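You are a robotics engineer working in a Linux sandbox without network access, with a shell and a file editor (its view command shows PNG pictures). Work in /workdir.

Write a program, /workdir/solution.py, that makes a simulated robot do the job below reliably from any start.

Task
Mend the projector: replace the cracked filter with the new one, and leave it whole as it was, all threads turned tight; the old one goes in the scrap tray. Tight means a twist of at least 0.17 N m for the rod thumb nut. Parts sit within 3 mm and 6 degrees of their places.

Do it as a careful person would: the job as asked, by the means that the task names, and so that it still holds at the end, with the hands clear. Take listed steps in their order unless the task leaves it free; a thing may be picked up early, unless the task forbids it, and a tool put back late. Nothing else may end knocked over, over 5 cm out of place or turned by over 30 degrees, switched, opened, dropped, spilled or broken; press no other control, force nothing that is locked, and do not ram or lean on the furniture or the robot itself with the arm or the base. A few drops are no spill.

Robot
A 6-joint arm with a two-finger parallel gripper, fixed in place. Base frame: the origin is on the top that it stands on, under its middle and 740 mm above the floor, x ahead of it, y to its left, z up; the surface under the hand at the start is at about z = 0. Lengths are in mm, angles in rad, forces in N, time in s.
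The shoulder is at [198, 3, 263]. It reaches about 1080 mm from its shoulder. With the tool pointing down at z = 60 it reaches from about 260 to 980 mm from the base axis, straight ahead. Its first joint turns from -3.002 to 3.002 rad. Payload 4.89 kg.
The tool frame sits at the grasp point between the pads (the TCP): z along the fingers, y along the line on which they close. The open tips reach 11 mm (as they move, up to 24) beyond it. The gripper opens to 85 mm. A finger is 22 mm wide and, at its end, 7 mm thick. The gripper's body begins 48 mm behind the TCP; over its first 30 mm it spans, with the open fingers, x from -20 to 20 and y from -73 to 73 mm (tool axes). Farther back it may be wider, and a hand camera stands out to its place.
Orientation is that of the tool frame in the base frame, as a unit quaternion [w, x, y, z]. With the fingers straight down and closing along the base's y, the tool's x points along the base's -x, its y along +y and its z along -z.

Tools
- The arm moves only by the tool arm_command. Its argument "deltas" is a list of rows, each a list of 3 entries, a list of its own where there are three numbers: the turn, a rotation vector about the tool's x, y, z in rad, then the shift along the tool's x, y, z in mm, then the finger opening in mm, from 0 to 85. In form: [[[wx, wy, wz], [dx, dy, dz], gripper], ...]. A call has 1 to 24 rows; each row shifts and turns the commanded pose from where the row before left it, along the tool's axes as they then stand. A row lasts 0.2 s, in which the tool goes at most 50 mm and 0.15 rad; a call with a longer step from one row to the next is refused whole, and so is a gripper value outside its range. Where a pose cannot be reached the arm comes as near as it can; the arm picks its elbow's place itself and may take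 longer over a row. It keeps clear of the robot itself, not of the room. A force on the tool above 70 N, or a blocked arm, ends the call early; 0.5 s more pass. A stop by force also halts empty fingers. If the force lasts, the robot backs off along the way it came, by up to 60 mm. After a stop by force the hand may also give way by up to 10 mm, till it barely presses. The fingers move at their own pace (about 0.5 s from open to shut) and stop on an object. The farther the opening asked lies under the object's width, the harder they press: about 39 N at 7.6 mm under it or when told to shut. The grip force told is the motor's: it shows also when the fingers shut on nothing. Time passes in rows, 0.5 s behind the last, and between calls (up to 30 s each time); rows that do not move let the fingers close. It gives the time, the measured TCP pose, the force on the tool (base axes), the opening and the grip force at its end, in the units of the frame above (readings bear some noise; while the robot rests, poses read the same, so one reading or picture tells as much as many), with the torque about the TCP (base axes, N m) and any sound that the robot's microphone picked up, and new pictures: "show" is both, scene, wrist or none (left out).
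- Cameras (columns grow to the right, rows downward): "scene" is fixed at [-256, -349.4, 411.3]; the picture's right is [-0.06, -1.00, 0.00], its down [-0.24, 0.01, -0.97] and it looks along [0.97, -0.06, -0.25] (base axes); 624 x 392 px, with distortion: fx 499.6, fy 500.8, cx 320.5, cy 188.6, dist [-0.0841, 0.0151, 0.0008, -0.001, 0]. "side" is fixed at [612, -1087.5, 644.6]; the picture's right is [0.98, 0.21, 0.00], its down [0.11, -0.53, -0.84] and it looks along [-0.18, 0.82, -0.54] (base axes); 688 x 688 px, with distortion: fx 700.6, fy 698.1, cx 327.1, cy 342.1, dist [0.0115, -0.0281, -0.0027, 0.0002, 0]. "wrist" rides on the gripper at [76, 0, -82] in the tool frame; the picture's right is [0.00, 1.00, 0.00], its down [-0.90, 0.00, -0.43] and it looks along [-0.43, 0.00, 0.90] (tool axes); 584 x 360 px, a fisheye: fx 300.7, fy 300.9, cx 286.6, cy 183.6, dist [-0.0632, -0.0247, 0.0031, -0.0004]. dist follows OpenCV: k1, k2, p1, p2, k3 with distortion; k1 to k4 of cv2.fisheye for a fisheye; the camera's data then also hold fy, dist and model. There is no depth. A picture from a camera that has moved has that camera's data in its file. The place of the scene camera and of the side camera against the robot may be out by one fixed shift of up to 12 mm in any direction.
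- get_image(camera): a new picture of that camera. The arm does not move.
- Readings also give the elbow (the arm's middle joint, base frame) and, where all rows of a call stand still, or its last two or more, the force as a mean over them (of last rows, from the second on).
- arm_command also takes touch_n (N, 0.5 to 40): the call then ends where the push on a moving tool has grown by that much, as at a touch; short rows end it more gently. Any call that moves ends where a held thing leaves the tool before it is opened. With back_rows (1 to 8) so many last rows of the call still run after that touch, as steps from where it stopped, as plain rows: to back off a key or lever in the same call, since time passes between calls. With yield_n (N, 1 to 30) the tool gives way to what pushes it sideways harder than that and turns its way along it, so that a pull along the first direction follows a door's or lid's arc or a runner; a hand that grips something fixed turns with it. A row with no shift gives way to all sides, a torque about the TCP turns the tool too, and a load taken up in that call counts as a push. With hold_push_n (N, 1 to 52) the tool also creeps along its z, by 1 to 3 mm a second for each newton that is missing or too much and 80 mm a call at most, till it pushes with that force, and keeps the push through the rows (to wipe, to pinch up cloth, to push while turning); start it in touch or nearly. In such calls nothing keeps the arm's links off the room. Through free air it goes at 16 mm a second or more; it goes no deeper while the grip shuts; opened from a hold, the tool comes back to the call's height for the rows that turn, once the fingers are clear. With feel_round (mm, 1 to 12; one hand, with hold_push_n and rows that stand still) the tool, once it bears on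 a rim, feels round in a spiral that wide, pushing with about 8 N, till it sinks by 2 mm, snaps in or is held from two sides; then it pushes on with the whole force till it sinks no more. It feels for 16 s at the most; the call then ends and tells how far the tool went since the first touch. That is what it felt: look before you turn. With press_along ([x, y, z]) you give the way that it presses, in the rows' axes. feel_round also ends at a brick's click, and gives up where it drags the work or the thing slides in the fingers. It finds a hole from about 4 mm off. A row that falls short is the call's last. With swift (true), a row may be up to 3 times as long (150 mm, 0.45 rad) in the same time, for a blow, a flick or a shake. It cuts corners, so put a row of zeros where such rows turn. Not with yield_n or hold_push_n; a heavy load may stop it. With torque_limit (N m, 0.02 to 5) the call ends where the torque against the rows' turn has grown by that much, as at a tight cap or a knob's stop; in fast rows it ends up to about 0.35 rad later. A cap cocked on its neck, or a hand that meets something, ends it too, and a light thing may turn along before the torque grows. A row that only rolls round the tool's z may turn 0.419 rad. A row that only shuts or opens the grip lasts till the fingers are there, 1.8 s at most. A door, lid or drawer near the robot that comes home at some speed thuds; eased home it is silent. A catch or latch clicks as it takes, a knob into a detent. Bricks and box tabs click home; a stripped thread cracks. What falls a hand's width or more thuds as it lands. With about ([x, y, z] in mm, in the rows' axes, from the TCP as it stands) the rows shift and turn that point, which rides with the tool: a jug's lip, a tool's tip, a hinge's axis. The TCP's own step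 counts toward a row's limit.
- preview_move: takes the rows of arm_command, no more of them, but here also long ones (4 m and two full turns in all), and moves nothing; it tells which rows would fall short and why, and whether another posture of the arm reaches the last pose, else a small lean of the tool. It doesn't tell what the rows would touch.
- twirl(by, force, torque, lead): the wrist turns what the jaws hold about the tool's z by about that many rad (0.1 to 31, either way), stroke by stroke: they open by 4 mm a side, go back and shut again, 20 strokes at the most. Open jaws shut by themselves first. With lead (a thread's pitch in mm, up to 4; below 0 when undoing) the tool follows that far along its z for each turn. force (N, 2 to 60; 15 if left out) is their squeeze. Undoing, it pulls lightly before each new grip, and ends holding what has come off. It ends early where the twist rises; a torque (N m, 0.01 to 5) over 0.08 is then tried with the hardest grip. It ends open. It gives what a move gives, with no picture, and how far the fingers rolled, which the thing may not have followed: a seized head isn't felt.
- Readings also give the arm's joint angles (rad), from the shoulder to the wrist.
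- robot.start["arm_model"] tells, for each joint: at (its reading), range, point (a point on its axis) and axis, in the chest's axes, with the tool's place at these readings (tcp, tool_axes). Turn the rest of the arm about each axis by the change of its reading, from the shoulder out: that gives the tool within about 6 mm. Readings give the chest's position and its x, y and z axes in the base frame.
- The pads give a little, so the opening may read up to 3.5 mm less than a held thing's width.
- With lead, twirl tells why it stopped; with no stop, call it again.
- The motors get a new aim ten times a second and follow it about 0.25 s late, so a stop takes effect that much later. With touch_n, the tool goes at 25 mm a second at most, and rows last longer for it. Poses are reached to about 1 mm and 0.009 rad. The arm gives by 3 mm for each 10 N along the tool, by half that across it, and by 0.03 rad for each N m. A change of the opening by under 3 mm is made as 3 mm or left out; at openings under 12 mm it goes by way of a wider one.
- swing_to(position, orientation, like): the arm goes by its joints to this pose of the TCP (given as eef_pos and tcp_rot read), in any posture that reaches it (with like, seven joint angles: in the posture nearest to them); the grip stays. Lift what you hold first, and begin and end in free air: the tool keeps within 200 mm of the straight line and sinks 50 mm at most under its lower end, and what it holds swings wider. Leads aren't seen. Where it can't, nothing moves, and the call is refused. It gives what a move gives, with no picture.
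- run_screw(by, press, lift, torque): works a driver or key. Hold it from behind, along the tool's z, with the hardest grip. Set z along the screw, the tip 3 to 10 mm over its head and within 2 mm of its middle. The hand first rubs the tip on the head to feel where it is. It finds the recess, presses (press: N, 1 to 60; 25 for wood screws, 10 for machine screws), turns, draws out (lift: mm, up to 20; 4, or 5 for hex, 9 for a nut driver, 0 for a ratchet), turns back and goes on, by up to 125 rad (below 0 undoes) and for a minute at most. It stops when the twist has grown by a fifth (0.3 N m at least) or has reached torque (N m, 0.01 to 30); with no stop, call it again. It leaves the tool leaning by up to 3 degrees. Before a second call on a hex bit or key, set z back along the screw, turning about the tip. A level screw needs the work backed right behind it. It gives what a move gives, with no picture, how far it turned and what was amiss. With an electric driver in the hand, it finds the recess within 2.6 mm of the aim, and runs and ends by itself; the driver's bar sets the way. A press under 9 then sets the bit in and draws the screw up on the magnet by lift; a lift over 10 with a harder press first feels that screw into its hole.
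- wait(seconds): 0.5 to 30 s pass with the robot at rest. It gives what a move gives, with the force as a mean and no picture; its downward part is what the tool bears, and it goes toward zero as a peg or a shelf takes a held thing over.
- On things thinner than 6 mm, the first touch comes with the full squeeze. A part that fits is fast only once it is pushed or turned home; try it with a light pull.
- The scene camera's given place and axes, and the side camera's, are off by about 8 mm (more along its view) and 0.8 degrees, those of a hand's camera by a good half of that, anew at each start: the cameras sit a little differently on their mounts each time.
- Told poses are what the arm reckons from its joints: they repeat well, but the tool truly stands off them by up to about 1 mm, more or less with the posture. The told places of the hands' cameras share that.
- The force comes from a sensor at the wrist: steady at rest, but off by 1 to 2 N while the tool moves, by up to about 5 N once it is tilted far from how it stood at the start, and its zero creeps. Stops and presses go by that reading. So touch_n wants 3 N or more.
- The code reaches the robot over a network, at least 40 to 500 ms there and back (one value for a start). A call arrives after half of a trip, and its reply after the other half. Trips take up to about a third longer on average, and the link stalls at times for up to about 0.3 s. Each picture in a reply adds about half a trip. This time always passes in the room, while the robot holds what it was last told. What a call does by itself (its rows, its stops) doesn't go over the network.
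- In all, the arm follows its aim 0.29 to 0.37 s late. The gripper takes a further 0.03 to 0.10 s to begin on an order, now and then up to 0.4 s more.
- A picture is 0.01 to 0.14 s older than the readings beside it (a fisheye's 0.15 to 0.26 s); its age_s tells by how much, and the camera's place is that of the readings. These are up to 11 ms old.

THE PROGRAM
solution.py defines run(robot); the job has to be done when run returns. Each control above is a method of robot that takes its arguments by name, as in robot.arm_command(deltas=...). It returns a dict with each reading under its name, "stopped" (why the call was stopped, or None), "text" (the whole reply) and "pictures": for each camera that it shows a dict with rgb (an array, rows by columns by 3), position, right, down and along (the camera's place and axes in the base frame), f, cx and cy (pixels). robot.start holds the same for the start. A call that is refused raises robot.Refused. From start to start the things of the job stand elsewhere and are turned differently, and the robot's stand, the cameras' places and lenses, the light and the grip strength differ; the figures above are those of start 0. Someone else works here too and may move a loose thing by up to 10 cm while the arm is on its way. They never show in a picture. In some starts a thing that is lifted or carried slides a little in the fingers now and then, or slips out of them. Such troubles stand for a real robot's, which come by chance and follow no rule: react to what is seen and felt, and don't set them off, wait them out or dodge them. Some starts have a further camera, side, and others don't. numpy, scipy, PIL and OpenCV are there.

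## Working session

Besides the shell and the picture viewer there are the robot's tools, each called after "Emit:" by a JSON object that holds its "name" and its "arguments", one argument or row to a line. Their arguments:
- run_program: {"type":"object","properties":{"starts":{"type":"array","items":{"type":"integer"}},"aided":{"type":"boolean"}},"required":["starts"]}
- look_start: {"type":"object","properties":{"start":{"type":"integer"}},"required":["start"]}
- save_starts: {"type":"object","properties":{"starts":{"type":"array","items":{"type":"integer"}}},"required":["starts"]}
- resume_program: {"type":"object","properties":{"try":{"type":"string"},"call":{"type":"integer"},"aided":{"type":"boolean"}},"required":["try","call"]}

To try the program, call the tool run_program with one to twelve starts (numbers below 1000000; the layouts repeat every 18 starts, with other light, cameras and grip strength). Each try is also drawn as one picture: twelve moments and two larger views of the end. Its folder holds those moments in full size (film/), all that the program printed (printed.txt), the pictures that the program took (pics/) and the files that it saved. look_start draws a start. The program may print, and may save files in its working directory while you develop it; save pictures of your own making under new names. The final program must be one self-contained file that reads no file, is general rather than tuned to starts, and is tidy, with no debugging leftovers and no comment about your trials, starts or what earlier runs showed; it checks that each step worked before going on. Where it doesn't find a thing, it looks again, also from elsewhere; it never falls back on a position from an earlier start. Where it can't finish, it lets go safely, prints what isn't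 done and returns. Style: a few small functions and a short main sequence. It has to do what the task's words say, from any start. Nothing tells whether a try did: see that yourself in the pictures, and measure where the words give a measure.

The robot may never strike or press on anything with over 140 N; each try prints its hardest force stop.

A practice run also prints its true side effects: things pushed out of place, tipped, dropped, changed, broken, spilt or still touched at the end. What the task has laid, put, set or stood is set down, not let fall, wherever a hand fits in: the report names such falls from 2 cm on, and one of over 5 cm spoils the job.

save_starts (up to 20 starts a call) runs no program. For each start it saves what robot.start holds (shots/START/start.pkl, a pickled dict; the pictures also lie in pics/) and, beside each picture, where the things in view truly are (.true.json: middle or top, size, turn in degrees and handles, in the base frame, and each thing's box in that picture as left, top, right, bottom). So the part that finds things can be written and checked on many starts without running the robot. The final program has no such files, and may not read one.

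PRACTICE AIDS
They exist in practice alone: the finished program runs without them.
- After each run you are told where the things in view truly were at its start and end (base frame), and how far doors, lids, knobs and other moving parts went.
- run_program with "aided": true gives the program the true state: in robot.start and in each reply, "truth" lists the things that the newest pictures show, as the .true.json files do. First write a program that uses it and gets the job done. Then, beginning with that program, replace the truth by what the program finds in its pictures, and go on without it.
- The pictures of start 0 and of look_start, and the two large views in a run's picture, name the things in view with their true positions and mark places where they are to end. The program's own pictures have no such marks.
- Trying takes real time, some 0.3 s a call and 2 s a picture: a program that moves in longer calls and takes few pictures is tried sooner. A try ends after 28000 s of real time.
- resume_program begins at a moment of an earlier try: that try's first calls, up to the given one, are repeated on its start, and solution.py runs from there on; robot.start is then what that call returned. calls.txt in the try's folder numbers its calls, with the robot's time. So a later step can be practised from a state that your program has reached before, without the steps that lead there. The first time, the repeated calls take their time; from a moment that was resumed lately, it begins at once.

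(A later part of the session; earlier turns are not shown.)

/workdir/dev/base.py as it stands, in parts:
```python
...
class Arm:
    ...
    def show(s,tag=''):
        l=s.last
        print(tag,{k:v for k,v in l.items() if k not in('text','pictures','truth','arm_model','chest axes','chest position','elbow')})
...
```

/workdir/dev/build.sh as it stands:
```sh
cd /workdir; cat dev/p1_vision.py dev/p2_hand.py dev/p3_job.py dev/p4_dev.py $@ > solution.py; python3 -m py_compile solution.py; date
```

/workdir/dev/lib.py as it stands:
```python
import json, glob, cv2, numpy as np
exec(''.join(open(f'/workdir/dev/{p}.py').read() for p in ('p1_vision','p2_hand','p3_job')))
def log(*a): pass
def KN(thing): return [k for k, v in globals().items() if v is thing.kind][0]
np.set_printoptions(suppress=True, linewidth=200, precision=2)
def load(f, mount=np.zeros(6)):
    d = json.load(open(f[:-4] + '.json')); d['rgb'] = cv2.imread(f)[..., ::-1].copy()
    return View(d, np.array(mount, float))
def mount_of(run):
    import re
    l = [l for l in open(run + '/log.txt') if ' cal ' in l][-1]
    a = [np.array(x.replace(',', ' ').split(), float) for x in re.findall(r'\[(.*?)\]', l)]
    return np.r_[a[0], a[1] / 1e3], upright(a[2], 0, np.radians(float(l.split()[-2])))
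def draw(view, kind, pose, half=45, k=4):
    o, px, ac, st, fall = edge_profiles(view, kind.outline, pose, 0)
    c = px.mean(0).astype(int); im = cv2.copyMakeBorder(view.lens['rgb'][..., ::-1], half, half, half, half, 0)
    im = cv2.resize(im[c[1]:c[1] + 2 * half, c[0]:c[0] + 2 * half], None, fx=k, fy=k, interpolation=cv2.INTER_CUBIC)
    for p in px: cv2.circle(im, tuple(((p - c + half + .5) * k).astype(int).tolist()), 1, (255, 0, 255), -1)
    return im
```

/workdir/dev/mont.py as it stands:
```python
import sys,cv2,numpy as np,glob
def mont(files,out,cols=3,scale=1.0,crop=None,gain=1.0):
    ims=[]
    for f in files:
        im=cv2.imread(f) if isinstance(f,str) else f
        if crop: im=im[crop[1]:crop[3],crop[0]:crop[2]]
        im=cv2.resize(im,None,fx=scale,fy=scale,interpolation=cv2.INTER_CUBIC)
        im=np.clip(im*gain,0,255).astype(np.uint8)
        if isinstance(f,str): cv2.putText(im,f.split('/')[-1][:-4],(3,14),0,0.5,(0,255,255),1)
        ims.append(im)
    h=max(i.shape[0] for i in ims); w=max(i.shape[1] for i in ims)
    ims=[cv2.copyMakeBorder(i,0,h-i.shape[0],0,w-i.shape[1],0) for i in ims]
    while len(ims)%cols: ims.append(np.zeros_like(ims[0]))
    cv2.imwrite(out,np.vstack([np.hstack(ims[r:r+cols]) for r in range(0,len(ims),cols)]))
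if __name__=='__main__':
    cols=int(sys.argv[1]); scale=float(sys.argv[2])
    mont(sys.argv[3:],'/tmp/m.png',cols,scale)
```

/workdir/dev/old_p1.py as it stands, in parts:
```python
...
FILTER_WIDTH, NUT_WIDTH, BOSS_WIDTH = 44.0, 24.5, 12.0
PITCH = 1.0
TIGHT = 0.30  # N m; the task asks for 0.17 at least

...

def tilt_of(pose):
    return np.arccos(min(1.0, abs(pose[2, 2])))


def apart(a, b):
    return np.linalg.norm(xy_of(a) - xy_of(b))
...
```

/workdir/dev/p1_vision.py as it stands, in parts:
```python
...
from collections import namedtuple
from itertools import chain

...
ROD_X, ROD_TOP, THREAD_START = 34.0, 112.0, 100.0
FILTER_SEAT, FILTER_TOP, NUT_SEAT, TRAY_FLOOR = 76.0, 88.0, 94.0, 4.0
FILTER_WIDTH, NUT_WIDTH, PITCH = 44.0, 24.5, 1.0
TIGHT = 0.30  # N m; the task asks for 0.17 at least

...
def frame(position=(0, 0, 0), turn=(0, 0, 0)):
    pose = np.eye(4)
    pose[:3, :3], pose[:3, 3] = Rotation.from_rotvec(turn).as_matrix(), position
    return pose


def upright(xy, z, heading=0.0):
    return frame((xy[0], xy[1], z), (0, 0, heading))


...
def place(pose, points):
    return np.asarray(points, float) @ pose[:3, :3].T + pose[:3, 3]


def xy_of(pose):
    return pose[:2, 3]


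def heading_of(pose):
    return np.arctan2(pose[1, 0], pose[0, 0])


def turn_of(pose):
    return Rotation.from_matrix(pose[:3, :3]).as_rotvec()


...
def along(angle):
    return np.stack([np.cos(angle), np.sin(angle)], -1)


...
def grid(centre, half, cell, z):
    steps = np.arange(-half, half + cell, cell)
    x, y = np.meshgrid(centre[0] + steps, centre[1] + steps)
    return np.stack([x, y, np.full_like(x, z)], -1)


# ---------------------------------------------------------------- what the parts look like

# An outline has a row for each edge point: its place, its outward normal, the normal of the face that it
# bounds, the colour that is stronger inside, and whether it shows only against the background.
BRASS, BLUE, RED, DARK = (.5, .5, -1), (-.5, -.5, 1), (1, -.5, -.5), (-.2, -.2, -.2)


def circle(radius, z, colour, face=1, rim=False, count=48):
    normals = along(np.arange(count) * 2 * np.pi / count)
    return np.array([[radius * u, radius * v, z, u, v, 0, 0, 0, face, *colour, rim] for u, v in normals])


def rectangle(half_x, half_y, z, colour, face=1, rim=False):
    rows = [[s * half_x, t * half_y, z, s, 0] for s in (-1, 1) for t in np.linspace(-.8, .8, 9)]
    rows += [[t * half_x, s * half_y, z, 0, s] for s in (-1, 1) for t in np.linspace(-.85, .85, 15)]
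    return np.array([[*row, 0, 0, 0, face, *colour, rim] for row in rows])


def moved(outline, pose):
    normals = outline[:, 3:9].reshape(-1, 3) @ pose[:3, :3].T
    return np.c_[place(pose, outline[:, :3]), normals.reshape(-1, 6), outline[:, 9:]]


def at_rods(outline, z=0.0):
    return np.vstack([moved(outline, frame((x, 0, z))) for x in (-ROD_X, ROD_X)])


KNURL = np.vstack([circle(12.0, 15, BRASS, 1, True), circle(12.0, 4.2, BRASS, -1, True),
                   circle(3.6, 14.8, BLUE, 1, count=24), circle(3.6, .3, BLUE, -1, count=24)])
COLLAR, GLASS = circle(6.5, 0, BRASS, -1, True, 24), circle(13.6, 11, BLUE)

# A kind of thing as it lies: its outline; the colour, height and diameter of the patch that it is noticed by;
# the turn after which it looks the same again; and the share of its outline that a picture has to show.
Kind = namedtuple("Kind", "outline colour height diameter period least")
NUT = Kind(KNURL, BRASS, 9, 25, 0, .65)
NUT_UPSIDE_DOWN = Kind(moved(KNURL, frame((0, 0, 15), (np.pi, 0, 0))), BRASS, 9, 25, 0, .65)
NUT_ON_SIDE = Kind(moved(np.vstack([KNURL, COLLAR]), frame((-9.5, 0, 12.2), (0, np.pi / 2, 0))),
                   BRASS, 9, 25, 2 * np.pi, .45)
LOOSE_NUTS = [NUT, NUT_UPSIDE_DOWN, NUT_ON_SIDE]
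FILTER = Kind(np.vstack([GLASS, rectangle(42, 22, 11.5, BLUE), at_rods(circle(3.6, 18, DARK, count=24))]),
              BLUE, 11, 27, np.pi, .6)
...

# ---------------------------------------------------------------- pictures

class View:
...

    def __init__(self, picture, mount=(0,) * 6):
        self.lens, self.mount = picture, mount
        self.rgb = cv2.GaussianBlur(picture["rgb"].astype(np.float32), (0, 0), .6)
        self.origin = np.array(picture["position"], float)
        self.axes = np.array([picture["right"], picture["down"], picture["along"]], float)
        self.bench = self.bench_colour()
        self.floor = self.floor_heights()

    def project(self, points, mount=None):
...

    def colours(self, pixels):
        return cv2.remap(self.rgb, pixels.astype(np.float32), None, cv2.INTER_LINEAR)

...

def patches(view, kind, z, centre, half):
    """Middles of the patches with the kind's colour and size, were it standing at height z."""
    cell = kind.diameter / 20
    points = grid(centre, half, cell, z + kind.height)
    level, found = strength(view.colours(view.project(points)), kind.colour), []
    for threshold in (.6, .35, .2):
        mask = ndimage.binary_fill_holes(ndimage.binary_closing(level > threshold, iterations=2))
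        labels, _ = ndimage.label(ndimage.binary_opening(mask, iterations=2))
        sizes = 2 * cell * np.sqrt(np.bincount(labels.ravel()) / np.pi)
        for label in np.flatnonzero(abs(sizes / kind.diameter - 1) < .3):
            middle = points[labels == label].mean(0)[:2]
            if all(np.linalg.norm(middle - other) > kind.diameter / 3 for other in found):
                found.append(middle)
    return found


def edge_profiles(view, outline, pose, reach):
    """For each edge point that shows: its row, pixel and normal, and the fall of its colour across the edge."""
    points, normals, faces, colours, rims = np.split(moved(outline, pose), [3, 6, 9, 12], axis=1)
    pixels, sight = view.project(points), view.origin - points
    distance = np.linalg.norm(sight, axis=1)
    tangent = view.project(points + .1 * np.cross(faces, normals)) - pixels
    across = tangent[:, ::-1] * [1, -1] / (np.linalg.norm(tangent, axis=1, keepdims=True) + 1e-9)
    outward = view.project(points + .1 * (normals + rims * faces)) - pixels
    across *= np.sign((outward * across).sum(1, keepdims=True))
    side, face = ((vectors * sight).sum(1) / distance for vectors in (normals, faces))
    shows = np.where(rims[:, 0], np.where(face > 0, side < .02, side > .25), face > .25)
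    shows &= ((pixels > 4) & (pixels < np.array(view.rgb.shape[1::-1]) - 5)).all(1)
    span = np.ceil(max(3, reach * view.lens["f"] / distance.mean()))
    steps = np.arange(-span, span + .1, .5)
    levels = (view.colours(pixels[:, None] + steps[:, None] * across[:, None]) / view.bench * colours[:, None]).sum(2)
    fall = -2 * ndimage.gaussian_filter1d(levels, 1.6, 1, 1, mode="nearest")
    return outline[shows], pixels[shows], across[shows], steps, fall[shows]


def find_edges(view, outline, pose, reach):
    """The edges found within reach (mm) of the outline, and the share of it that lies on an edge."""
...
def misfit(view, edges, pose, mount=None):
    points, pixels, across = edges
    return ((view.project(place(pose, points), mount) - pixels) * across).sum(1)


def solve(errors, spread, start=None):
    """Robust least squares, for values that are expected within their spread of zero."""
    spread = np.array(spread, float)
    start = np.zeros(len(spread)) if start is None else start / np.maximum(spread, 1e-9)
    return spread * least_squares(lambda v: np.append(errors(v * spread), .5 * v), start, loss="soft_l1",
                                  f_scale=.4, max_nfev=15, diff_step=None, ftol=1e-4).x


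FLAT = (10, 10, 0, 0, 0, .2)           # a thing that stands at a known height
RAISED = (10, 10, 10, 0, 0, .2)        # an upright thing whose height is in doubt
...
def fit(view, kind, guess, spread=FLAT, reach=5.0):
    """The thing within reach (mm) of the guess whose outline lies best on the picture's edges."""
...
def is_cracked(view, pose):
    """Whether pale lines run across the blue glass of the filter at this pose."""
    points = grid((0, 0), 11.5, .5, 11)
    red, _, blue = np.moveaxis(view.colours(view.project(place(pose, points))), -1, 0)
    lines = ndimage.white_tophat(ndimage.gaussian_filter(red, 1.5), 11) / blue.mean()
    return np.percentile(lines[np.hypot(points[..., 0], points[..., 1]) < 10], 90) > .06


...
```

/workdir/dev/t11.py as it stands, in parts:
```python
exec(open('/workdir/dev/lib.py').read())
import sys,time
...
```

```bash
cd /workdir; grep -H "in hand\|slide on\|set down" runs/012_start{5,9,17}/log.txt | cut -c6-170; grep -h "set down" runs/012_start6/log.txt | cut -c1-60 | tr '\n' ' '; python3 dev/mont.py 3 1 runs/012_start10/pics/{190,193,200}_wrist.png $(ls runs/012_start5/pics/*wrist.png | sed -n '40,42p')
```

```text
012_start5/log.txt:#60 314s set down -2.05 [345.2, -555.0, 24.3]
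012_start5/log.txt:#104 612s set down -0.95 [165.6, -590.4, 25.4]
012_start5/log.txt:#138 663s set down 6.8 [209.8, -445.0, 35.1]
012_start5/log.txt:#182 732s in hand [ 1.31  0.29 24.8 ] -0.4 0.74 was [ 0.43  0.15 24.8 ]
012_start5/log.txt:#185 737s slide on 0.0 [0.27 0.46] [1.2, -0.1, 1.1]
012_start5/log.txt:#216 781s in hand [-1.47  0.41 26.2 ] 0.0 0.94 was [-0.   -0.11 26.2 ]
012_start5/log.txt:#222 788s slide on -1.6 [ 0.08 -0.72] [0.6, -1.6, 1.1]
012_start9/log.txt:#44 253s set down -0.45 [175.9, -475.8, 25.9]
012_start9/log.txt:#77 499s set down -0.35 [384.8, -269.8, 26.0]
012_start9/log.txt:#110 562s set down 0.4 [195.3, -564.9, 24.7]
012_start9/log.txt:#164 661s set down 0.3 [310.0, -594.9, 24.6]
012_start9/log.txt:#194 717s set down 0.9 [313.2, -445.0, 29.2]
012_start9/log.txt:#238 799s in hand [-0.47 -0.54 25.2 ] -0.1 0.74 was [-0.24  0.15 25.2 ]
012_start9/log.txt:#242 807s slide on -0.1 [ 0.1  -0.34] [0.1, -0.7, 0.7]
012_start9/log.txt:#274 867s in hand [-0.23 -0.37 26.3 ] 0.0 0.98 was [-0.09 -0.27 26.3 ]
012_start9/log.txt:#280 876s slide on 0.2 [-0.06 -0.07] [0.1, -0.8, 1.6]
012_start9/log.txt:#321 1101s in hand [ 0.39 -0.12 26.7 ] 0.0 0.98 was [ 0.53 -0.08 26.7 ]
012_start9/log.txt:#324 1106s slide on -0.1 [0.11 0.28] [-0.8, -0.8, 0.9]
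012_start17/log.txt:#44 265s set down -0.05 [670.6, -19.9, 26.3]
012_start17/log.txt:#76 498s set down -1.25 [485.0, 109.5, 25.1]
012_start17/log.txt:#111 551s set down 0.3 [659.9, 207.3, 28.6]
012_start17/log.txt:#155 623s in hand [-0.91 -0.47 25.  ] -0.07 0.69 was [-0.55  0.15 25.  ]
012_start17/log.txt:#159 630s slide on -0.8 [ 0.3  -0.28] [0.4, -0.3, 1.4]
012_start17/log.txt:#204 702s in hand [-1.36 -0.6  26.3 ] 0.0 0.92 was [ 0.02  0.17 26.3 ]
012_start17/log.txt:#210 709s slide on -0.5 [ 0.63 -0.22] [0.8, -0.4, 1.4]
012_start17/log.txt:#254 937s in hand [-0.54 -0.45 26.5 ] 0.0 1.0 was [ 0.06 -0.68 26.5 ]
012_start17/log.txt:#257 941s slide on -0.3 [0.31 0.08] [0.7, -0.2, 1.3]
#61 419s set down -1.95 [455.3, -420.7, 24.4] #92 648s set down 6.25 [450.1, -155.0, 32.6] #128 701s set down -0.7 [584.7, -475.2, 23.6] #160 751s set down 2.3 [500.5, -505.3, 26.6] #195 807s set down 7.0 [389.6, -355.3, 31.3] #233 868s set down 0.4 [410.5, -500.8, 24.7] #265 922s set down -0.0 [470.1, -590.2, 24.3] #298 977s set down -0.5 [524.6, -439.9, 23.8] #330 1029s set down 0.8 [345.6, -436.2, 25.1] #362 1085s set down 0.1 [570.1, -565.0, 24.4] #397 1142s set down 0.1 [300.3, -354.9, 24.4] 
```

View /tmp/m.png

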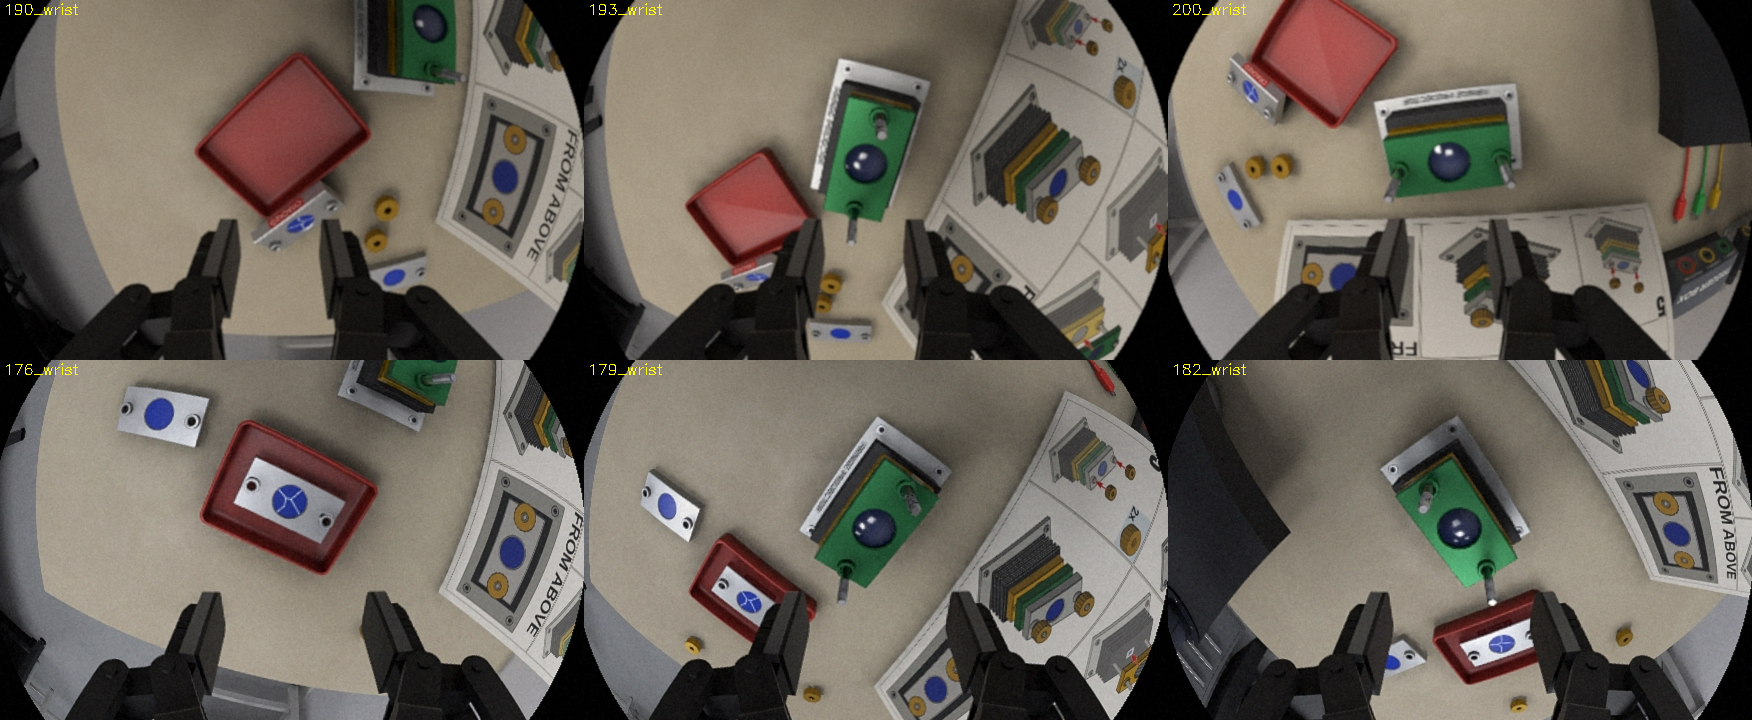

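```bash
cd /workdir; grep -n "SETBACK the part slipped" runs/011_start12/log.txt runs/011_start5/log.txt | cut -c1-80; ls runs/011_start5/pics/*wrist.png | wc -l; grep -n show runs/011_start5/trace.txt | cut -d: -f1 | awk '{printf "%d:%s ",NR+1,$1}' | cut -c1-500; python3 dev/mont.py 3 1 $(ls runs/011_start5/pics/*wrist.png | sed -n '30,35p')
```

```text
runs/011_start12/log.txt:110:#273 819s SETBACK the part slipped out of the finge
runs/011_start12/log.txt:130:#321 884s SETBACK the part slipped out of the finge
runs/011_start12/log.txt:192:#465 1111s SETBACK the part slipped out of the fing
runs/011_start12/log.txt:236:#566 1266s SETBACK the part slipped out of the fing
runs/011_start5/log.txt:59:#158 598s SETBACK the part slipped out of the fingers
runs/011_start5/log.txt:120:#293 791s SETBACK the part slipped out of the finger
153
2:5 3:8 4:11 5:14 6:17 7:20 8:23 9:26 10:29 11:35 12:68 13:74 14:80 15:86 16:116 17:122 18:128 19:133 20:138 21:146 22:164 23:170 24:178 25:192 26:208 27:212 28:217 29:223 30:229 31:234 32:241 33:247 34:253 35:259 36:265 37:273 38:285 39:299 40:305 41:311 42:317 43:322 44:326 45:330 46:335 47:339 48:347 49:351 50:355 51:363 52:367 53:371 54:375 55:379 56:383 57:387 58:391 59:395 60:401 61:405 62:409 63:420 64:426 65:432 66:438 67:443 68:447 69:451 70:456 71:460 72:468 73:472 74:476 75:484 76:488
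```

View /tmp/m.png

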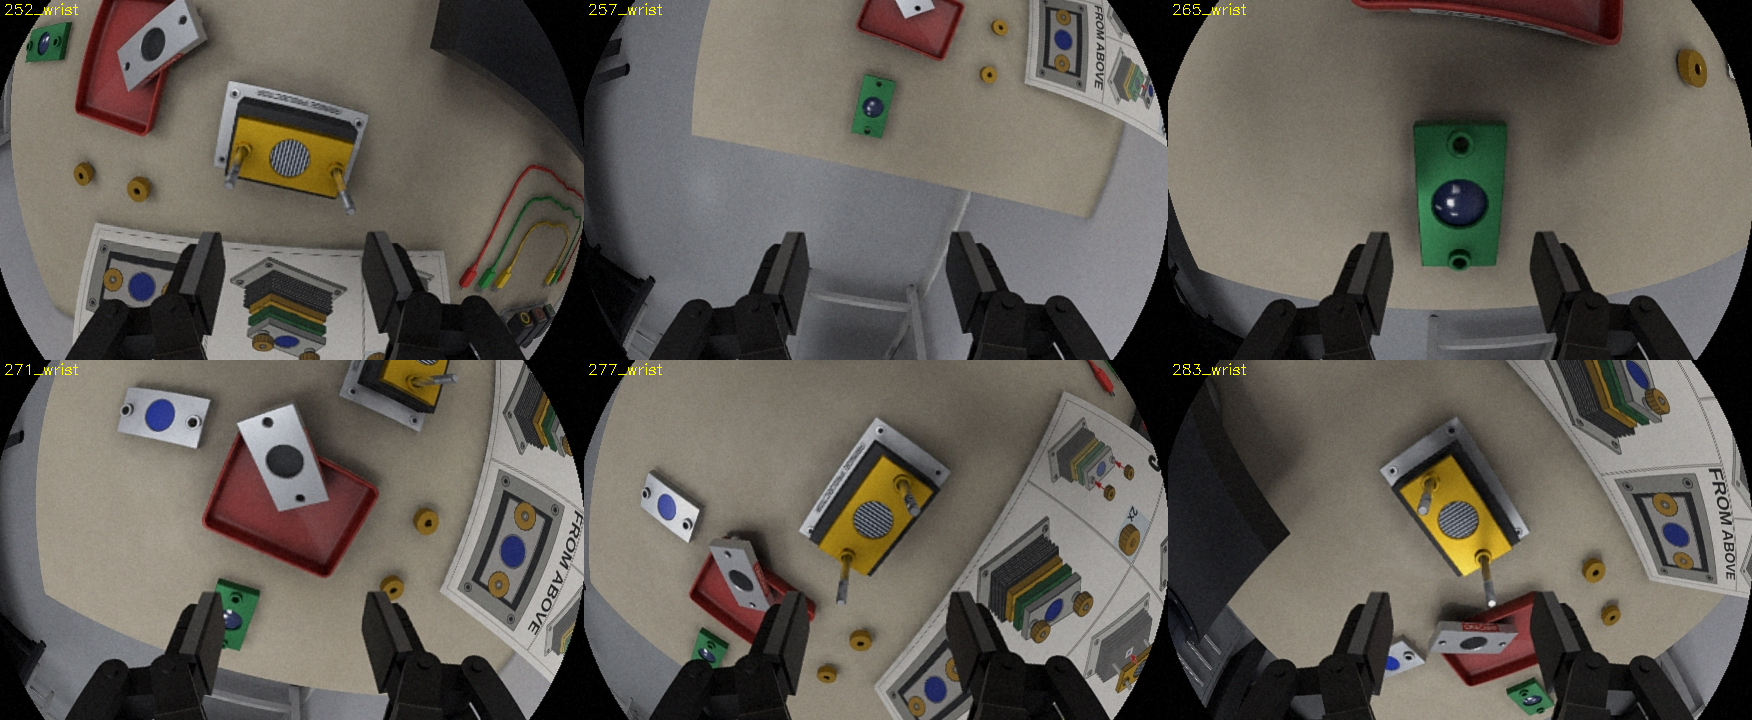

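```bash
cd /workdir; cp dev/p1_vision.py dev/v2_p1.py; cp dev/p2_hand.py dev/v2_p2.py; cp dev/p3_job.py dev/v2_p3.py
python3 - <<'E'
s=open('dev/p1_vision.py').read()
head=s[:s.index('# ---------------------------------------------------------------- what the parts look like')]
head=head.replace('from itertools import chain','from itertools import chain, combinations, product')
head=head.replace('FILTER_WIDTH, NUT_WIDTH, PITCH = 44.0, 24.5, 1.0\n','PITCH = 1.0\n')
head=head.replace('''def turn_of(pose):''','''def tilt_of(pose):
    return np.arccos(np.clip(pose[2, 2], -1, 1))


def turn_of(pose):''')
body='''# ---------------------------------------------------------------- what the parts look like

# An outline has a row for each edge point: its place, its outward normal, the normal of the face that it
# bounds, the colour that is stronger inside, and whether it shows only against the background.
BRASS, BLUE, RED, DARK = (.5, .5, -1), (-.5, -.5, 1), (1, -.5, -.5), (-.2, -.2, -.2)


def circle(radius, z, colour, face=1, rim=False, count=48):
    normals = along(np.arange(count) * 2 * np.pi / count)
    return np.array([[radius * u, radius * v, z, u, v, 0, 0, 0, face, *colour, rim] for u, v in normals])


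def rectangle(half_x, half_y, z, colour, face=1, rim=False):
    rows = [[s * half_x, t * half_y, z, s, 0] for s in (-1, 1) for t in np.linspace(-.8, .8, 9)]
    rows += [[t * half_x, s * half_y, z, 0, s] for s in (-1, 1) for t in np.linspace(-.85, .85, 15)]
    return np.array([[*row, 0, 0, 0, face, *colour, rim] for row in rows])


def moved(outline, pose):
    normals = outline[:, 3:9].reshape(-1, 3) @ pose[:3, :3].T
    return np.c_[place(pose, outline[:, :3]), normals.reshape(-1, 6), outline[:, 9:]]


def at_rods(outline, z=0.0):
    return np.vstack([moved(outline, frame((x, 0, z))) for x in (-ROD_X, ROD_X)])


KNURL = np.vstack([circle(12.0, 15, BRASS, 1, True), circle(12.0, 4.2, BRASS, -1, True),
                   circle(3.6, 14.8, BLUE, 1, count=24), circle(3.6, .3, BLUE, -1, count=24)])
GLASS = circle(13.6, 11, BLUE)
PLATE = np.vstack([GLASS, rectangle(42, 22, 11.5, BLUE), at_rods(circle(3.6, 18, DARK, count=24)),
                   circle(13.6, 0, DARK, -1), rectangle(42, 22, 0, BLUE, -1), at_rods(circle(3.6, 0, DARK, -1, count=24))])
RIMS = np.vstack([rectangle(62.5, 47.5, 22, RED, 1, True), rectangle(62.5, 47.5, 0, RED, -1, True)])

# How far a pose may be off a guess, along and about its own axes.
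FLAT = (10, 10, 0, 0, 0, .2)           # a thing that stands at a known height
RAISED = (10, 10, 10, 0, 0, .2)        # an upright thing whose height is in doubt
LOOSE = (10, 10, 10, .3, .3, .2)       # a thing that may have fallen
THREADED = (.5, .5, 5, 0, 0, 0)        # a thing somewhere along the rods
PINCHED = (4, 1, 4, 0, 0, .02)         # a thing that can slide between the pads

# A kind of thing: its outline; the colour, height and diameter of the patch that it is noticed by; the turn after
# which it looks the same again; how it may lie; its width; and the share of its outline that pictures have to show.
Kind = namedtuple("Kind", "outline colour height diameter period spread width least")
NUT = Kind(KNURL, BRASS, 9, 25, 0, LOOSE, 24.5, .6)
FILTER = Kind(PLATE, BLUE, 11, 27, np.pi, LOOSE, 44, .6)
FILTER_FACE_DOWN = FILTER._replace(colour=DARK, height=0)
FITTED_FILTER = FILTER._replace(outline=GLASS, least=.7)
TRAY = Kind(RIMS, RED, 12, 128, np.pi, FLAT, 95, .45)
PROJECTOR = Kind(np.vstack([moved(GLASS, frame((0, 0, FILTER_SEAT))), at_rods(KNURL, NUT_SEAT)]),
                 BLUE, FILTER_SEAT + 11, 27, np.pi, RAISED, 44, .75)

Thing = namedtuple("Thing", "share kind pose")


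def strength(rgb, colour):
    """How strongly each pixel has the colour, whatever the light."""
    r, g, b = np.moveaxis(np.log(rgb + 8), -1, 0)
    if colour == DARK:
        return ndimage.black_tophat(np.maximum(r, b), 27) / 1.5
    if colour == BLUE:
        return 1.5 * (b - np.maximum(r, g))
    return r - g - abs(g - b) / 2 if colour == RED else g - b - np.maximum(r - g - .4, 0) - np.maximum(g - r, 0)


'''
view=s[s.index('# ---------------------------------------------------------------- pictures'):s.index('def patches(')]
view=view.replace('''    def colours(self, pixels):''','''    def sightline(self, point, heights):
        """Where the ray that shows this point passes these heights."""
        ray = point - self.origin - self.mount[:3] @ self.axes
        return point + np.outer(heights - point[2], ray / ray[2])

    def colours(self, pixels):''').replace('mount=(0,) * 6):','mount=np.zeros(6)):')
rest='''def patches(view, kind, centre, half):
    """Middles of the patches with the kind's colour and about its size, were it standing on the bench."""
    cell = kind.diameter / 20
    points = grid(centre, half, cell, kind.height)
    level, found = strength(view.colours(view.project(points)), kind.colour), []
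    for threshold in (.6, .35, .2):
        mask = ndimage.binary_fill_holes(ndimage.binary_closing(level > threshold, iterations=2))
        labels, _ = ndimage.label(ndimage.binary_opening(mask, iterations=2))
        sizes = 2 * cell * np.sqrt(np.bincount(labels.ravel()) / np.pi) / kind.diameter
        least, most = (.55, 1.9) if kind.spread is LOOSE else (.7, 1.3)
        found += [points[labels == label].mean(0) for label in np.flatnonzero((least < sizes) & (sizes < most))]
    return distinct(found, kind.diameter / 3)


def distinct(points, gap):
    kept = []
    for point in points:
        if all(np.linalg.norm(point - other) > gap for other in kept):
            kept.append(point)
    return kept


def crossings(views, kind, centre, half):
    """The points where the rays to a patch of the kind meet from two views, the closest meetings first."""
    heights = np.arange(ROD_TOP + 25)
    rays = [[view.sightline(point, heights) for point in patches(view, kind, centre, half)] for view in views]
    meetings = []
    for first, second in chain.from_iterable(product(*pair) for pair in combinations(rays, 2)):
        gaps = np.linalg.norm(first - second, axis=1)
        meetings += [(gaps.min(), *(first + second)[gaps.argmin()] / 2)] * int(gaps.min() < 4)
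    return distinct((np.array(point) for _, *point in sorted(meetings)), 5)


'''
ep=s[s.index('def edge_profiles('):s.index('FLAT = (10, 10, 0')].replace('side > .25), face','side > .05), face')
tail='''def fit(views, kind, guess, spread, reach=5.0):
    """The thing within reach (mm) of the guess whose outline lies best on the edges in these views."""
    change, pose, spread = np.zeros(6), guess, np.multiply(spread, [1, 1, 1, 1, 1, kind.period > 0])
    for part in (1, .7, .45, .25, .15):
        edges = [find_edges(view, kind.outline, pose, reach * part)[0] for view in views]
        if sum(len(found[0]) for found in edges) < 12:
            return Thing(0.0, kind, guess)
        change = solve(lambda v: np.concatenate([misfit(view, found, guess @ frame(v[:3], v[3:]))
                                                 for view, found in zip(views, edges)]), spread, change)
        pose = guess @ frame(change[:3], change[3:])
    return Thing(np.mean(sorted(find_edges(view, kind.outline, pose, 0)[1] for view in views)[-2:]), kind, pose)


def best(things):
    """The best match among them; None if none is good enough."""
    return max((thing for thing in things if thing.share > thing.kind.least),
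               key=lambda thing: thing.share, default=None)


def match(views, kind, middle):
    """The thing of this kind that has its patch here, however it is turned; None if there is none."""
    def likeliest(poses, outline, count):
        def contrast(pose):
            falls = (edge_profiles(view, outline, pose, kind.diameter / 12)[-1] for view in views)
            return sum(np.sqrt(np.maximum(fall.max(1), 0)).sum() / max(len(fall), 30) for fall in falls)
        return sorted(poses, key=contrast)[-count:]

    def spins(pose):
        return [pose @ frame(turn=(0, 0, angle)) for angle in np.arange(0, kind.period + .01, .1)]

    guesses = [frame(middle, (*tilt * along(2.4 * i), 0)) @ frame((0, 0, -kind.height))
               for i, tilt in enumerate(np.arccos(np.linspace(1, -1, 150)))]
    if kind.spread is LOOSE:
        round_part = kind.outline[np.hypot(*kind.outline[:, :2].T) < 14]
        guesses = [likeliest(spins(pose), kind.outline, 1)[0] for pose in likeliest(guesses, round_part, 6) + guesses[:1]]
    else:
        guesses = likeliest(spins(guesses[0]), kind.outline, 4)
    return best(fit(views, kind, guess, kind.spread, max(5, kind.diameter / 10)) for guess in guesses)


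def spot(views, kind, centre, half):
    """The things of this kind that these views show within half of the centre."""
    middles = crossings(views, kind, centre, half) if kind.spread is LOOSE else patches(views[0], kind, centre, half)
    return filter(None, (match(views, kind, middle) for middle in middles))


def is_cracked(views, pose):
    """Whether pale lines run across the blue glass of the filter at this pose."""
    view = max(views, key=lambda view: find_edges(view, GLASS, pose, 0)[1])
'''
ic=s[s.index('    points = grid((0, 0), 11.5'):]
open('dev/p1_vision.py','w').write(head+body+view+rest+ep+tail+ic)
E
cat > dev/t12.py <<'E'
import json, glob, cv2, numpy as np,sys,time
exec(open('/workdir/dev/p1_vision.py').read())
src=open('/workdir/dev/lib.py').read(); exec(src[src.index('def log'):])
def test(run,ids,kind,xy,half=90):
    m,p=mount_of(run); views=[load(f'{run}/pics/{i:03d}_wrist.png',m) for i in ids]
    t0=time.time(); cr=crossings(views,kind,xy,half); out=[]
    k0=kind._replace(least=0)
    for c in cr:
        t=match(views,k0,c); print('  ',c,t and (t.pose[:3,3],round(np.degrees(tilt_of(t.pose))),round(np.degrees(heading_of(t.pose))),round(t.share,2),[round(find_edges(v,kind.outline,t.pose,0)[1],2) for v in views]))
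        if t: out.append(t)
    print(run,ids,len(cr),'%.1fs'%(time.time()-t0))
    if out:
        t=max(out,key=lambda t:t.share); row=[]
        for v in views:
            try: row.append(draw(v,kind,t.pose,45 if kind is NUT else 60,4 if kind is NUT else 3))
            except Exception as e: row.append(np.zeros((360,360,3),np.uint8))
        return np.hstack([cv2.resize(r,(300,300)) for r in row])
    return np.zeros((300,900,3),np.uint8)
if __name__=='__main__':
    rows=[test('runs/011_start5',[271,277,283],FILTER_FACE_DOWN,(190,-420)),
      test('runs/012_start10',[203,206,209],FILTER,(73,-568)),
      test('runs/012_start10',[203,206,209],NUT,(158,-580)),
      test('runs/012_start10',[203,206,209],FILTER_FACE_DOWN,(73,-568)),
      test('runs/012_start10',[193,196,200],FILTER,(158,-385)),
      test('runs/012_start10',[193,196,200],NUT,(258,-385),150),]
    cv2.imwrite('/tmp/m.png',np.vstack([np.hstack(rows[i:i+2]) for i in range(0,len(rows),2)]))
E
export OMP_NUM_THREADS=1; python3 dev/t12.py
```

```text
   [ 193.85 -411.22   30.  ] (array([ 194.33, -411.86,   30.09]), 162, 130, np.float64(0.99), [np.float64(0.85), np.float64(0.98), np.float64(0.99)])
   [ 214.38 -305.76  136.  ] (array([ 213.12, -306.71,  134.84]), 72, 146, np.float64(0.27), [np.float64(0.27), np.float64(0.26), np.float64(0.19)])
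   [ 195.76 -391.04    4.  ] (array([ 195.87, -398.41,   -2.51]), 171, -22, np.float64(0.24), [np.float64(0.12), np.float64(0.21), np.float64(0.26)])
   [ 220.75 -394.71   12.  ] (array([ 215.32, -403.4 ,    4.75]), 21, 79, np.float64(0.23), [np.float64(0.2), np.float64(0.12), np.float64(0.25)])
   [ 116.42 -402.12    2.  ] (array([ 115.47, -401.4 ,    4.37]), 103, 5, np.float64(0.28), [np.float64(0.0), np.float64(0.34), np.float64(0.22)])
runs/011_start5 [271, 277, 283] 5 4.1s
   [  73.83 -568.12   22.  ] (array([  70.4 , -563.88,   11.61]), 32, 41, np.float64(1.0), [np.float64(0.99), np.float64(1.0), np.float64(0.92)])
runs/012_start10 [203, 206, 209] 1 0.8s
   [ 161.31 -560.13   10.  ] (array([ 166.71, -558.36,   -1.86]), 23, -1, np.float64(0.89), [np.float64(0.91), np.float64(0.0), np.float64(0.87)])
   [ 156.21 -600.83   10.  ] (array([ 159.06, -601.14,   -0.97]), 14, -2, np.float64(0.98), [np.float64(0.99), np.float64(0.97), np.float64(0.81)])
   [ 151.84 -601.89   16.  ] (array([ 159.33, -601.26,   -0.6 ]), 15, 0, np.float64(0.97), [np.float64(1.0), np.float64(0.94), np.float64(0.81)])
runs/012_start10 [203, 206, 209] 3 1.5s
   [  37.43 -551.6    19.  ] (array([  38.62, -551.86,   27.57]), 103, 150, np.float64(0.25), [np.float64(0.24), np.float64(0.22), np.float64(0.26)])
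runs/012_start10 [203, 206, 209] 1 0.9s
   [ 158.24 -384.57   69.  ] (array([ 158.24, -385.28,   56.71]), 2, 90, np.float64(0.54), [np.float64(0.52), np.float64(0.56), np.float64(0.5)])
runs/012_start10 [193, 196, 200] 1 0.9s
   [ 267.81 -464.56   62.  ] (array([ 280.13, -467.11,   51.74]), 56, 5, np.float64(0.62), [np.float64(0.63), np.float64(0.61), np.float64(0.0)])
   [ 254.88 -359.67  136.  ] (array([ 251.89, -357.16,  124.89]), 52, 9, np.float64(0.29), [np.float64(0.34), np.float64(0.24), np.float64(0.15)])
runs/012_start10 [193, 196, 200] 2 1.0s
```

View /tmp/m.png

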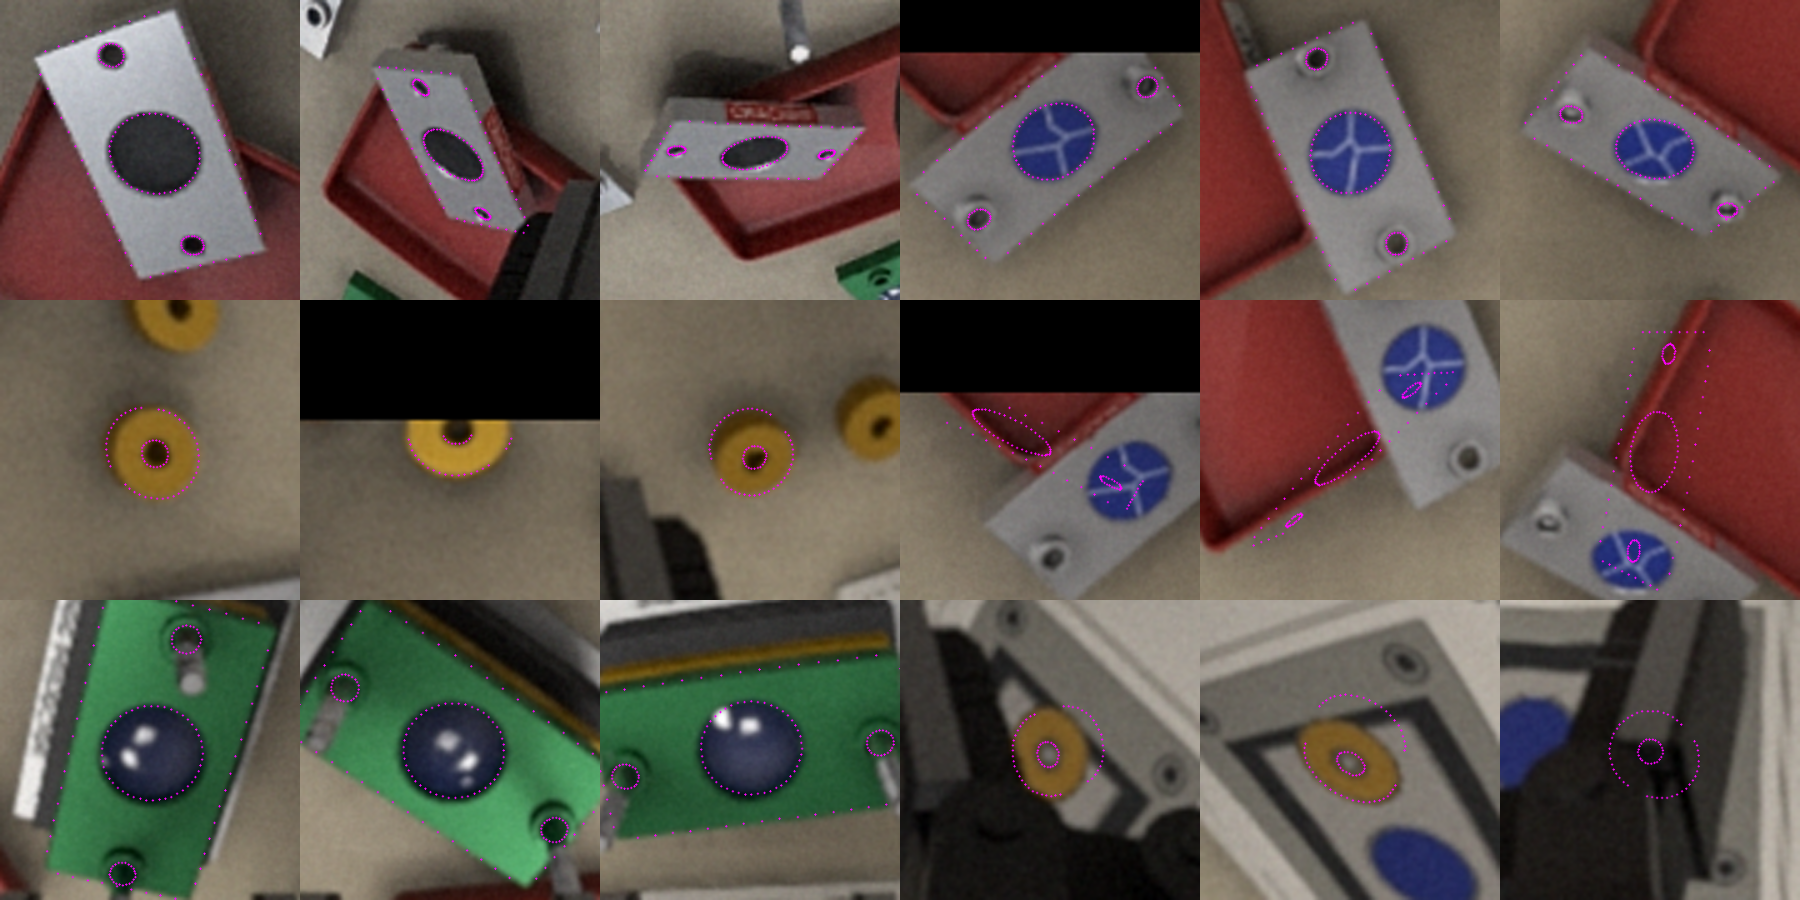

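```bash
cd /workdir; export OMP_NUM_THREADS=1; cat > /tmp/a.py <<'E'
exec(open('/workdir/dev/t12.py').read().split("if __name__")[0])
run='runs/012_start10'; m,p=mount_of(run); rows=[]
for i in (203,209,190,200,170):
    v=load(f'{run}/pics/{i}_wrist.png',m); row=[]
    for xy in ((155,-601),(160,-560)):
        t=fit([v],NUT,upright(xy,0),FLAT); print(i,xy_of(t.pose),t.share)
        try: row.append(draw(v,NUT,t.pose,22,8))
        except: row.append(np.zeros((352,352,3),np.uint8))
        o,px,ac,st,fall=edge_profiles(v,NUT.outline,t.pose,3)
        for z in (15,4.2,14.8):
            k=np.isclose(o[:,2],z)
            if k.any(): print('     ',z,k.sum(),st[fall[k].argmax(1)].mean().round(2),fall[k].mean(0)[::1].round(2))
    rows.append(np.vstack(row))
cv2.imwrite('/tmp/m.png',np.hstack(rows))
E
python3 /tmp/a.py
```

```text
203 [ 155.63 -600.72] 0.7714285714285715
      15 26 -0.35 [0.01 0.02 0.04 0.06 0.09 0.11 0.13 0.14 0.13 0.12 0.11 0.09 0.06 0.05 0.03 0.02 0.01]
      4.2 20 -1.68 [0.04 0.06 0.08 0.09 0.1  0.1  0.1  0.09 0.08 0.07 0.05 0.04 0.02 0.02 0.01 0.   0.  ]
      14.8 24 -0.25 [0.01 0.02 0.03 0.04 0.06 0.07 0.08 0.09 0.09 0.09 0.08 0.06 0.05 0.04 0.03 0.02 0.01]
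203 [ 160.88 -560.21] 0.7428571428571429
      15 26 -0.37 [0.01 0.03 0.05 0.07 0.09 0.11 0.13 0.14 0.14 0.12 0.11 0.08 0.06 0.04 0.02 0.01 0.01]
      4.2 20 -1.8 [0.04 0.07 0.08 0.09 0.1  0.1  0.1  0.09 0.08 0.07 0.05 0.04 0.03 0.02 0.01 0.01 0.  ]
      14.8 24 -0.48 [0.   0.01 0.03 0.05 0.07 0.08 0.09 0.1  0.09 0.08 0.07 0.06 0.05 0.04 0.02 0.01 0.01]
209 [ 156.11 -600.89] 0.8857142857142857
      15 25 -0.48 [0.04 0.06 0.09 0.11 0.13 0.13 0.13 0.12 0.1  0.07 0.05 0.03 0.02]
      4.2 21 -0.81 [0.04 0.05 0.07 0.08 0.09 0.09 0.08 0.07 0.06 0.04 0.03 0.02 0.01]
      14.8 24 -0.67 [0.02 0.04 0.06 0.07 0.09 0.09 0.08 0.07 0.06 0.05 0.04 0.03 0.01]
209 [ 161.28 -560.19] 0.875
      15 26 -0.48 [0.04 0.06 0.09 0.11 0.13 0.13 0.13 0.12 0.1  0.08 0.05 0.03 0.02]
      4.2 22 -0.64 [0.03 0.05 0.07 0.08 0.08 0.09 0.08 0.07 0.06 0.04 0.03 0.02 0.01]
      14.8 24 -0.79 [0.02 0.04 0.06 0.08 0.08 0.08 0.08 0.07 0.05 0.04 0.03 0.02 0.01]
190 [ 155.38 -601.21] 0.9583333333333334
      15 26 -0.4 [0.03 0.06 0.08 0.11 0.12 0.13 0.13 0.12 0.1  0.08 0.05 0.04 0.02]
      4.2 22 -0.61 [0.03 0.05 0.07 0.08 0.09 0.09 0.08 0.07 0.06 0.05 0.03 0.02 0.01]
      14.8 24 -0.73 [0.01 0.03 0.06 0.08 0.09 0.09 0.08 0.08 0.06 0.05 0.04 0.02 0.01]
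190 [ 160.58 -560.76] 0.7361111111111112
      15 26 -0.46 [0.04 0.06 0.09 0.11 0.12 0.13 0.13 0.12 0.1  0.08 0.05 0.03 0.02]
      4.2 22 -0.7 [0.03 0.05 0.07 0.08 0.09 0.09 0.08 0.07 0.06 0.05 0.03 0.02 0.01]
      14.8 24 -0.88 [0.03 0.06 0.08 0.1  0.11 0.11 0.1  0.08 0.07 0.06 0.04 0.03 0.02]
200 [ 155.21 -600.21] 0.9722222222222222
      15 26 -0.5 [0.04 0.07 0.1  0.13 0.15 0.15 0.15 0.13 0.11 0.08 0.05 0.03 0.02]
      4.2 22 -0.7 [0.04 0.07 0.09 0.1  0.11 0.11 0.11 0.09 0.08 0.06 0.04 0.03 0.01]
      14.8 24 -0.46 [-0.    0.01  0.03  0.06  0.08  0.09  0.08  0.07  0.05  0.04  0.02  0.01  0.  ]
200 [ 160.23 -560.  ] 0.8714285714285714
      15 25 -0.52 [0.04 0.08 0.11 0.14 0.15 0.16 0.15 0.14 0.11 0.09 0.06 0.04 0.02]
      4.2 21 -0.64 [0.04 0.07 0.09 0.1  0.11 0.11 0.11 0.1  0.08 0.06 0.04 0.03 0.01]
      14.8 24 -0.79 [0.02 0.05 0.08 0.11 0.12 0.12 0.11 0.09 0.08 0.06 0.04 0.03 0.01]
170 [ 155.1  -600.29] 0.9444444444444444
      15 26 -0.5 [0.04 0.07 0.1  0.13 0.15 0.16 0.15 0.13 0.11 0.08 0.06 0.03 0.02]
      4.2 22 -0.66 [0.04 0.06 0.09 0.1  0.11 0.11 0.11 0.09 0.08 0.06 0.04 0.02 0.01]
      14.8 24 -0.62 [-0.01  0.01  0.04  0.07  0.09  0.1   0.09  0.07  0.06  0.04  0.02  0.01  0.  ]
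170 [ 160.22 -560.  ] 0.9142857142857143
      15 25 -0.48 [0.04 0.07 0.11 0.14 0.16 0.17 0.16 0.14 0.12 0.09 0.06 0.04 0.02]
      4.2 21 -0.67 [0.04 0.07 0.09 0.11 0.11 0.12 0.11 0.1  0.08 0.06 0.04 0.02 0.01]
      14.8 24 -0.81 [0.02 0.04 0.08 0.1  0.12 0.12 0.11 0.09 0.08 0.06 0.05 0.03 0.02]
```

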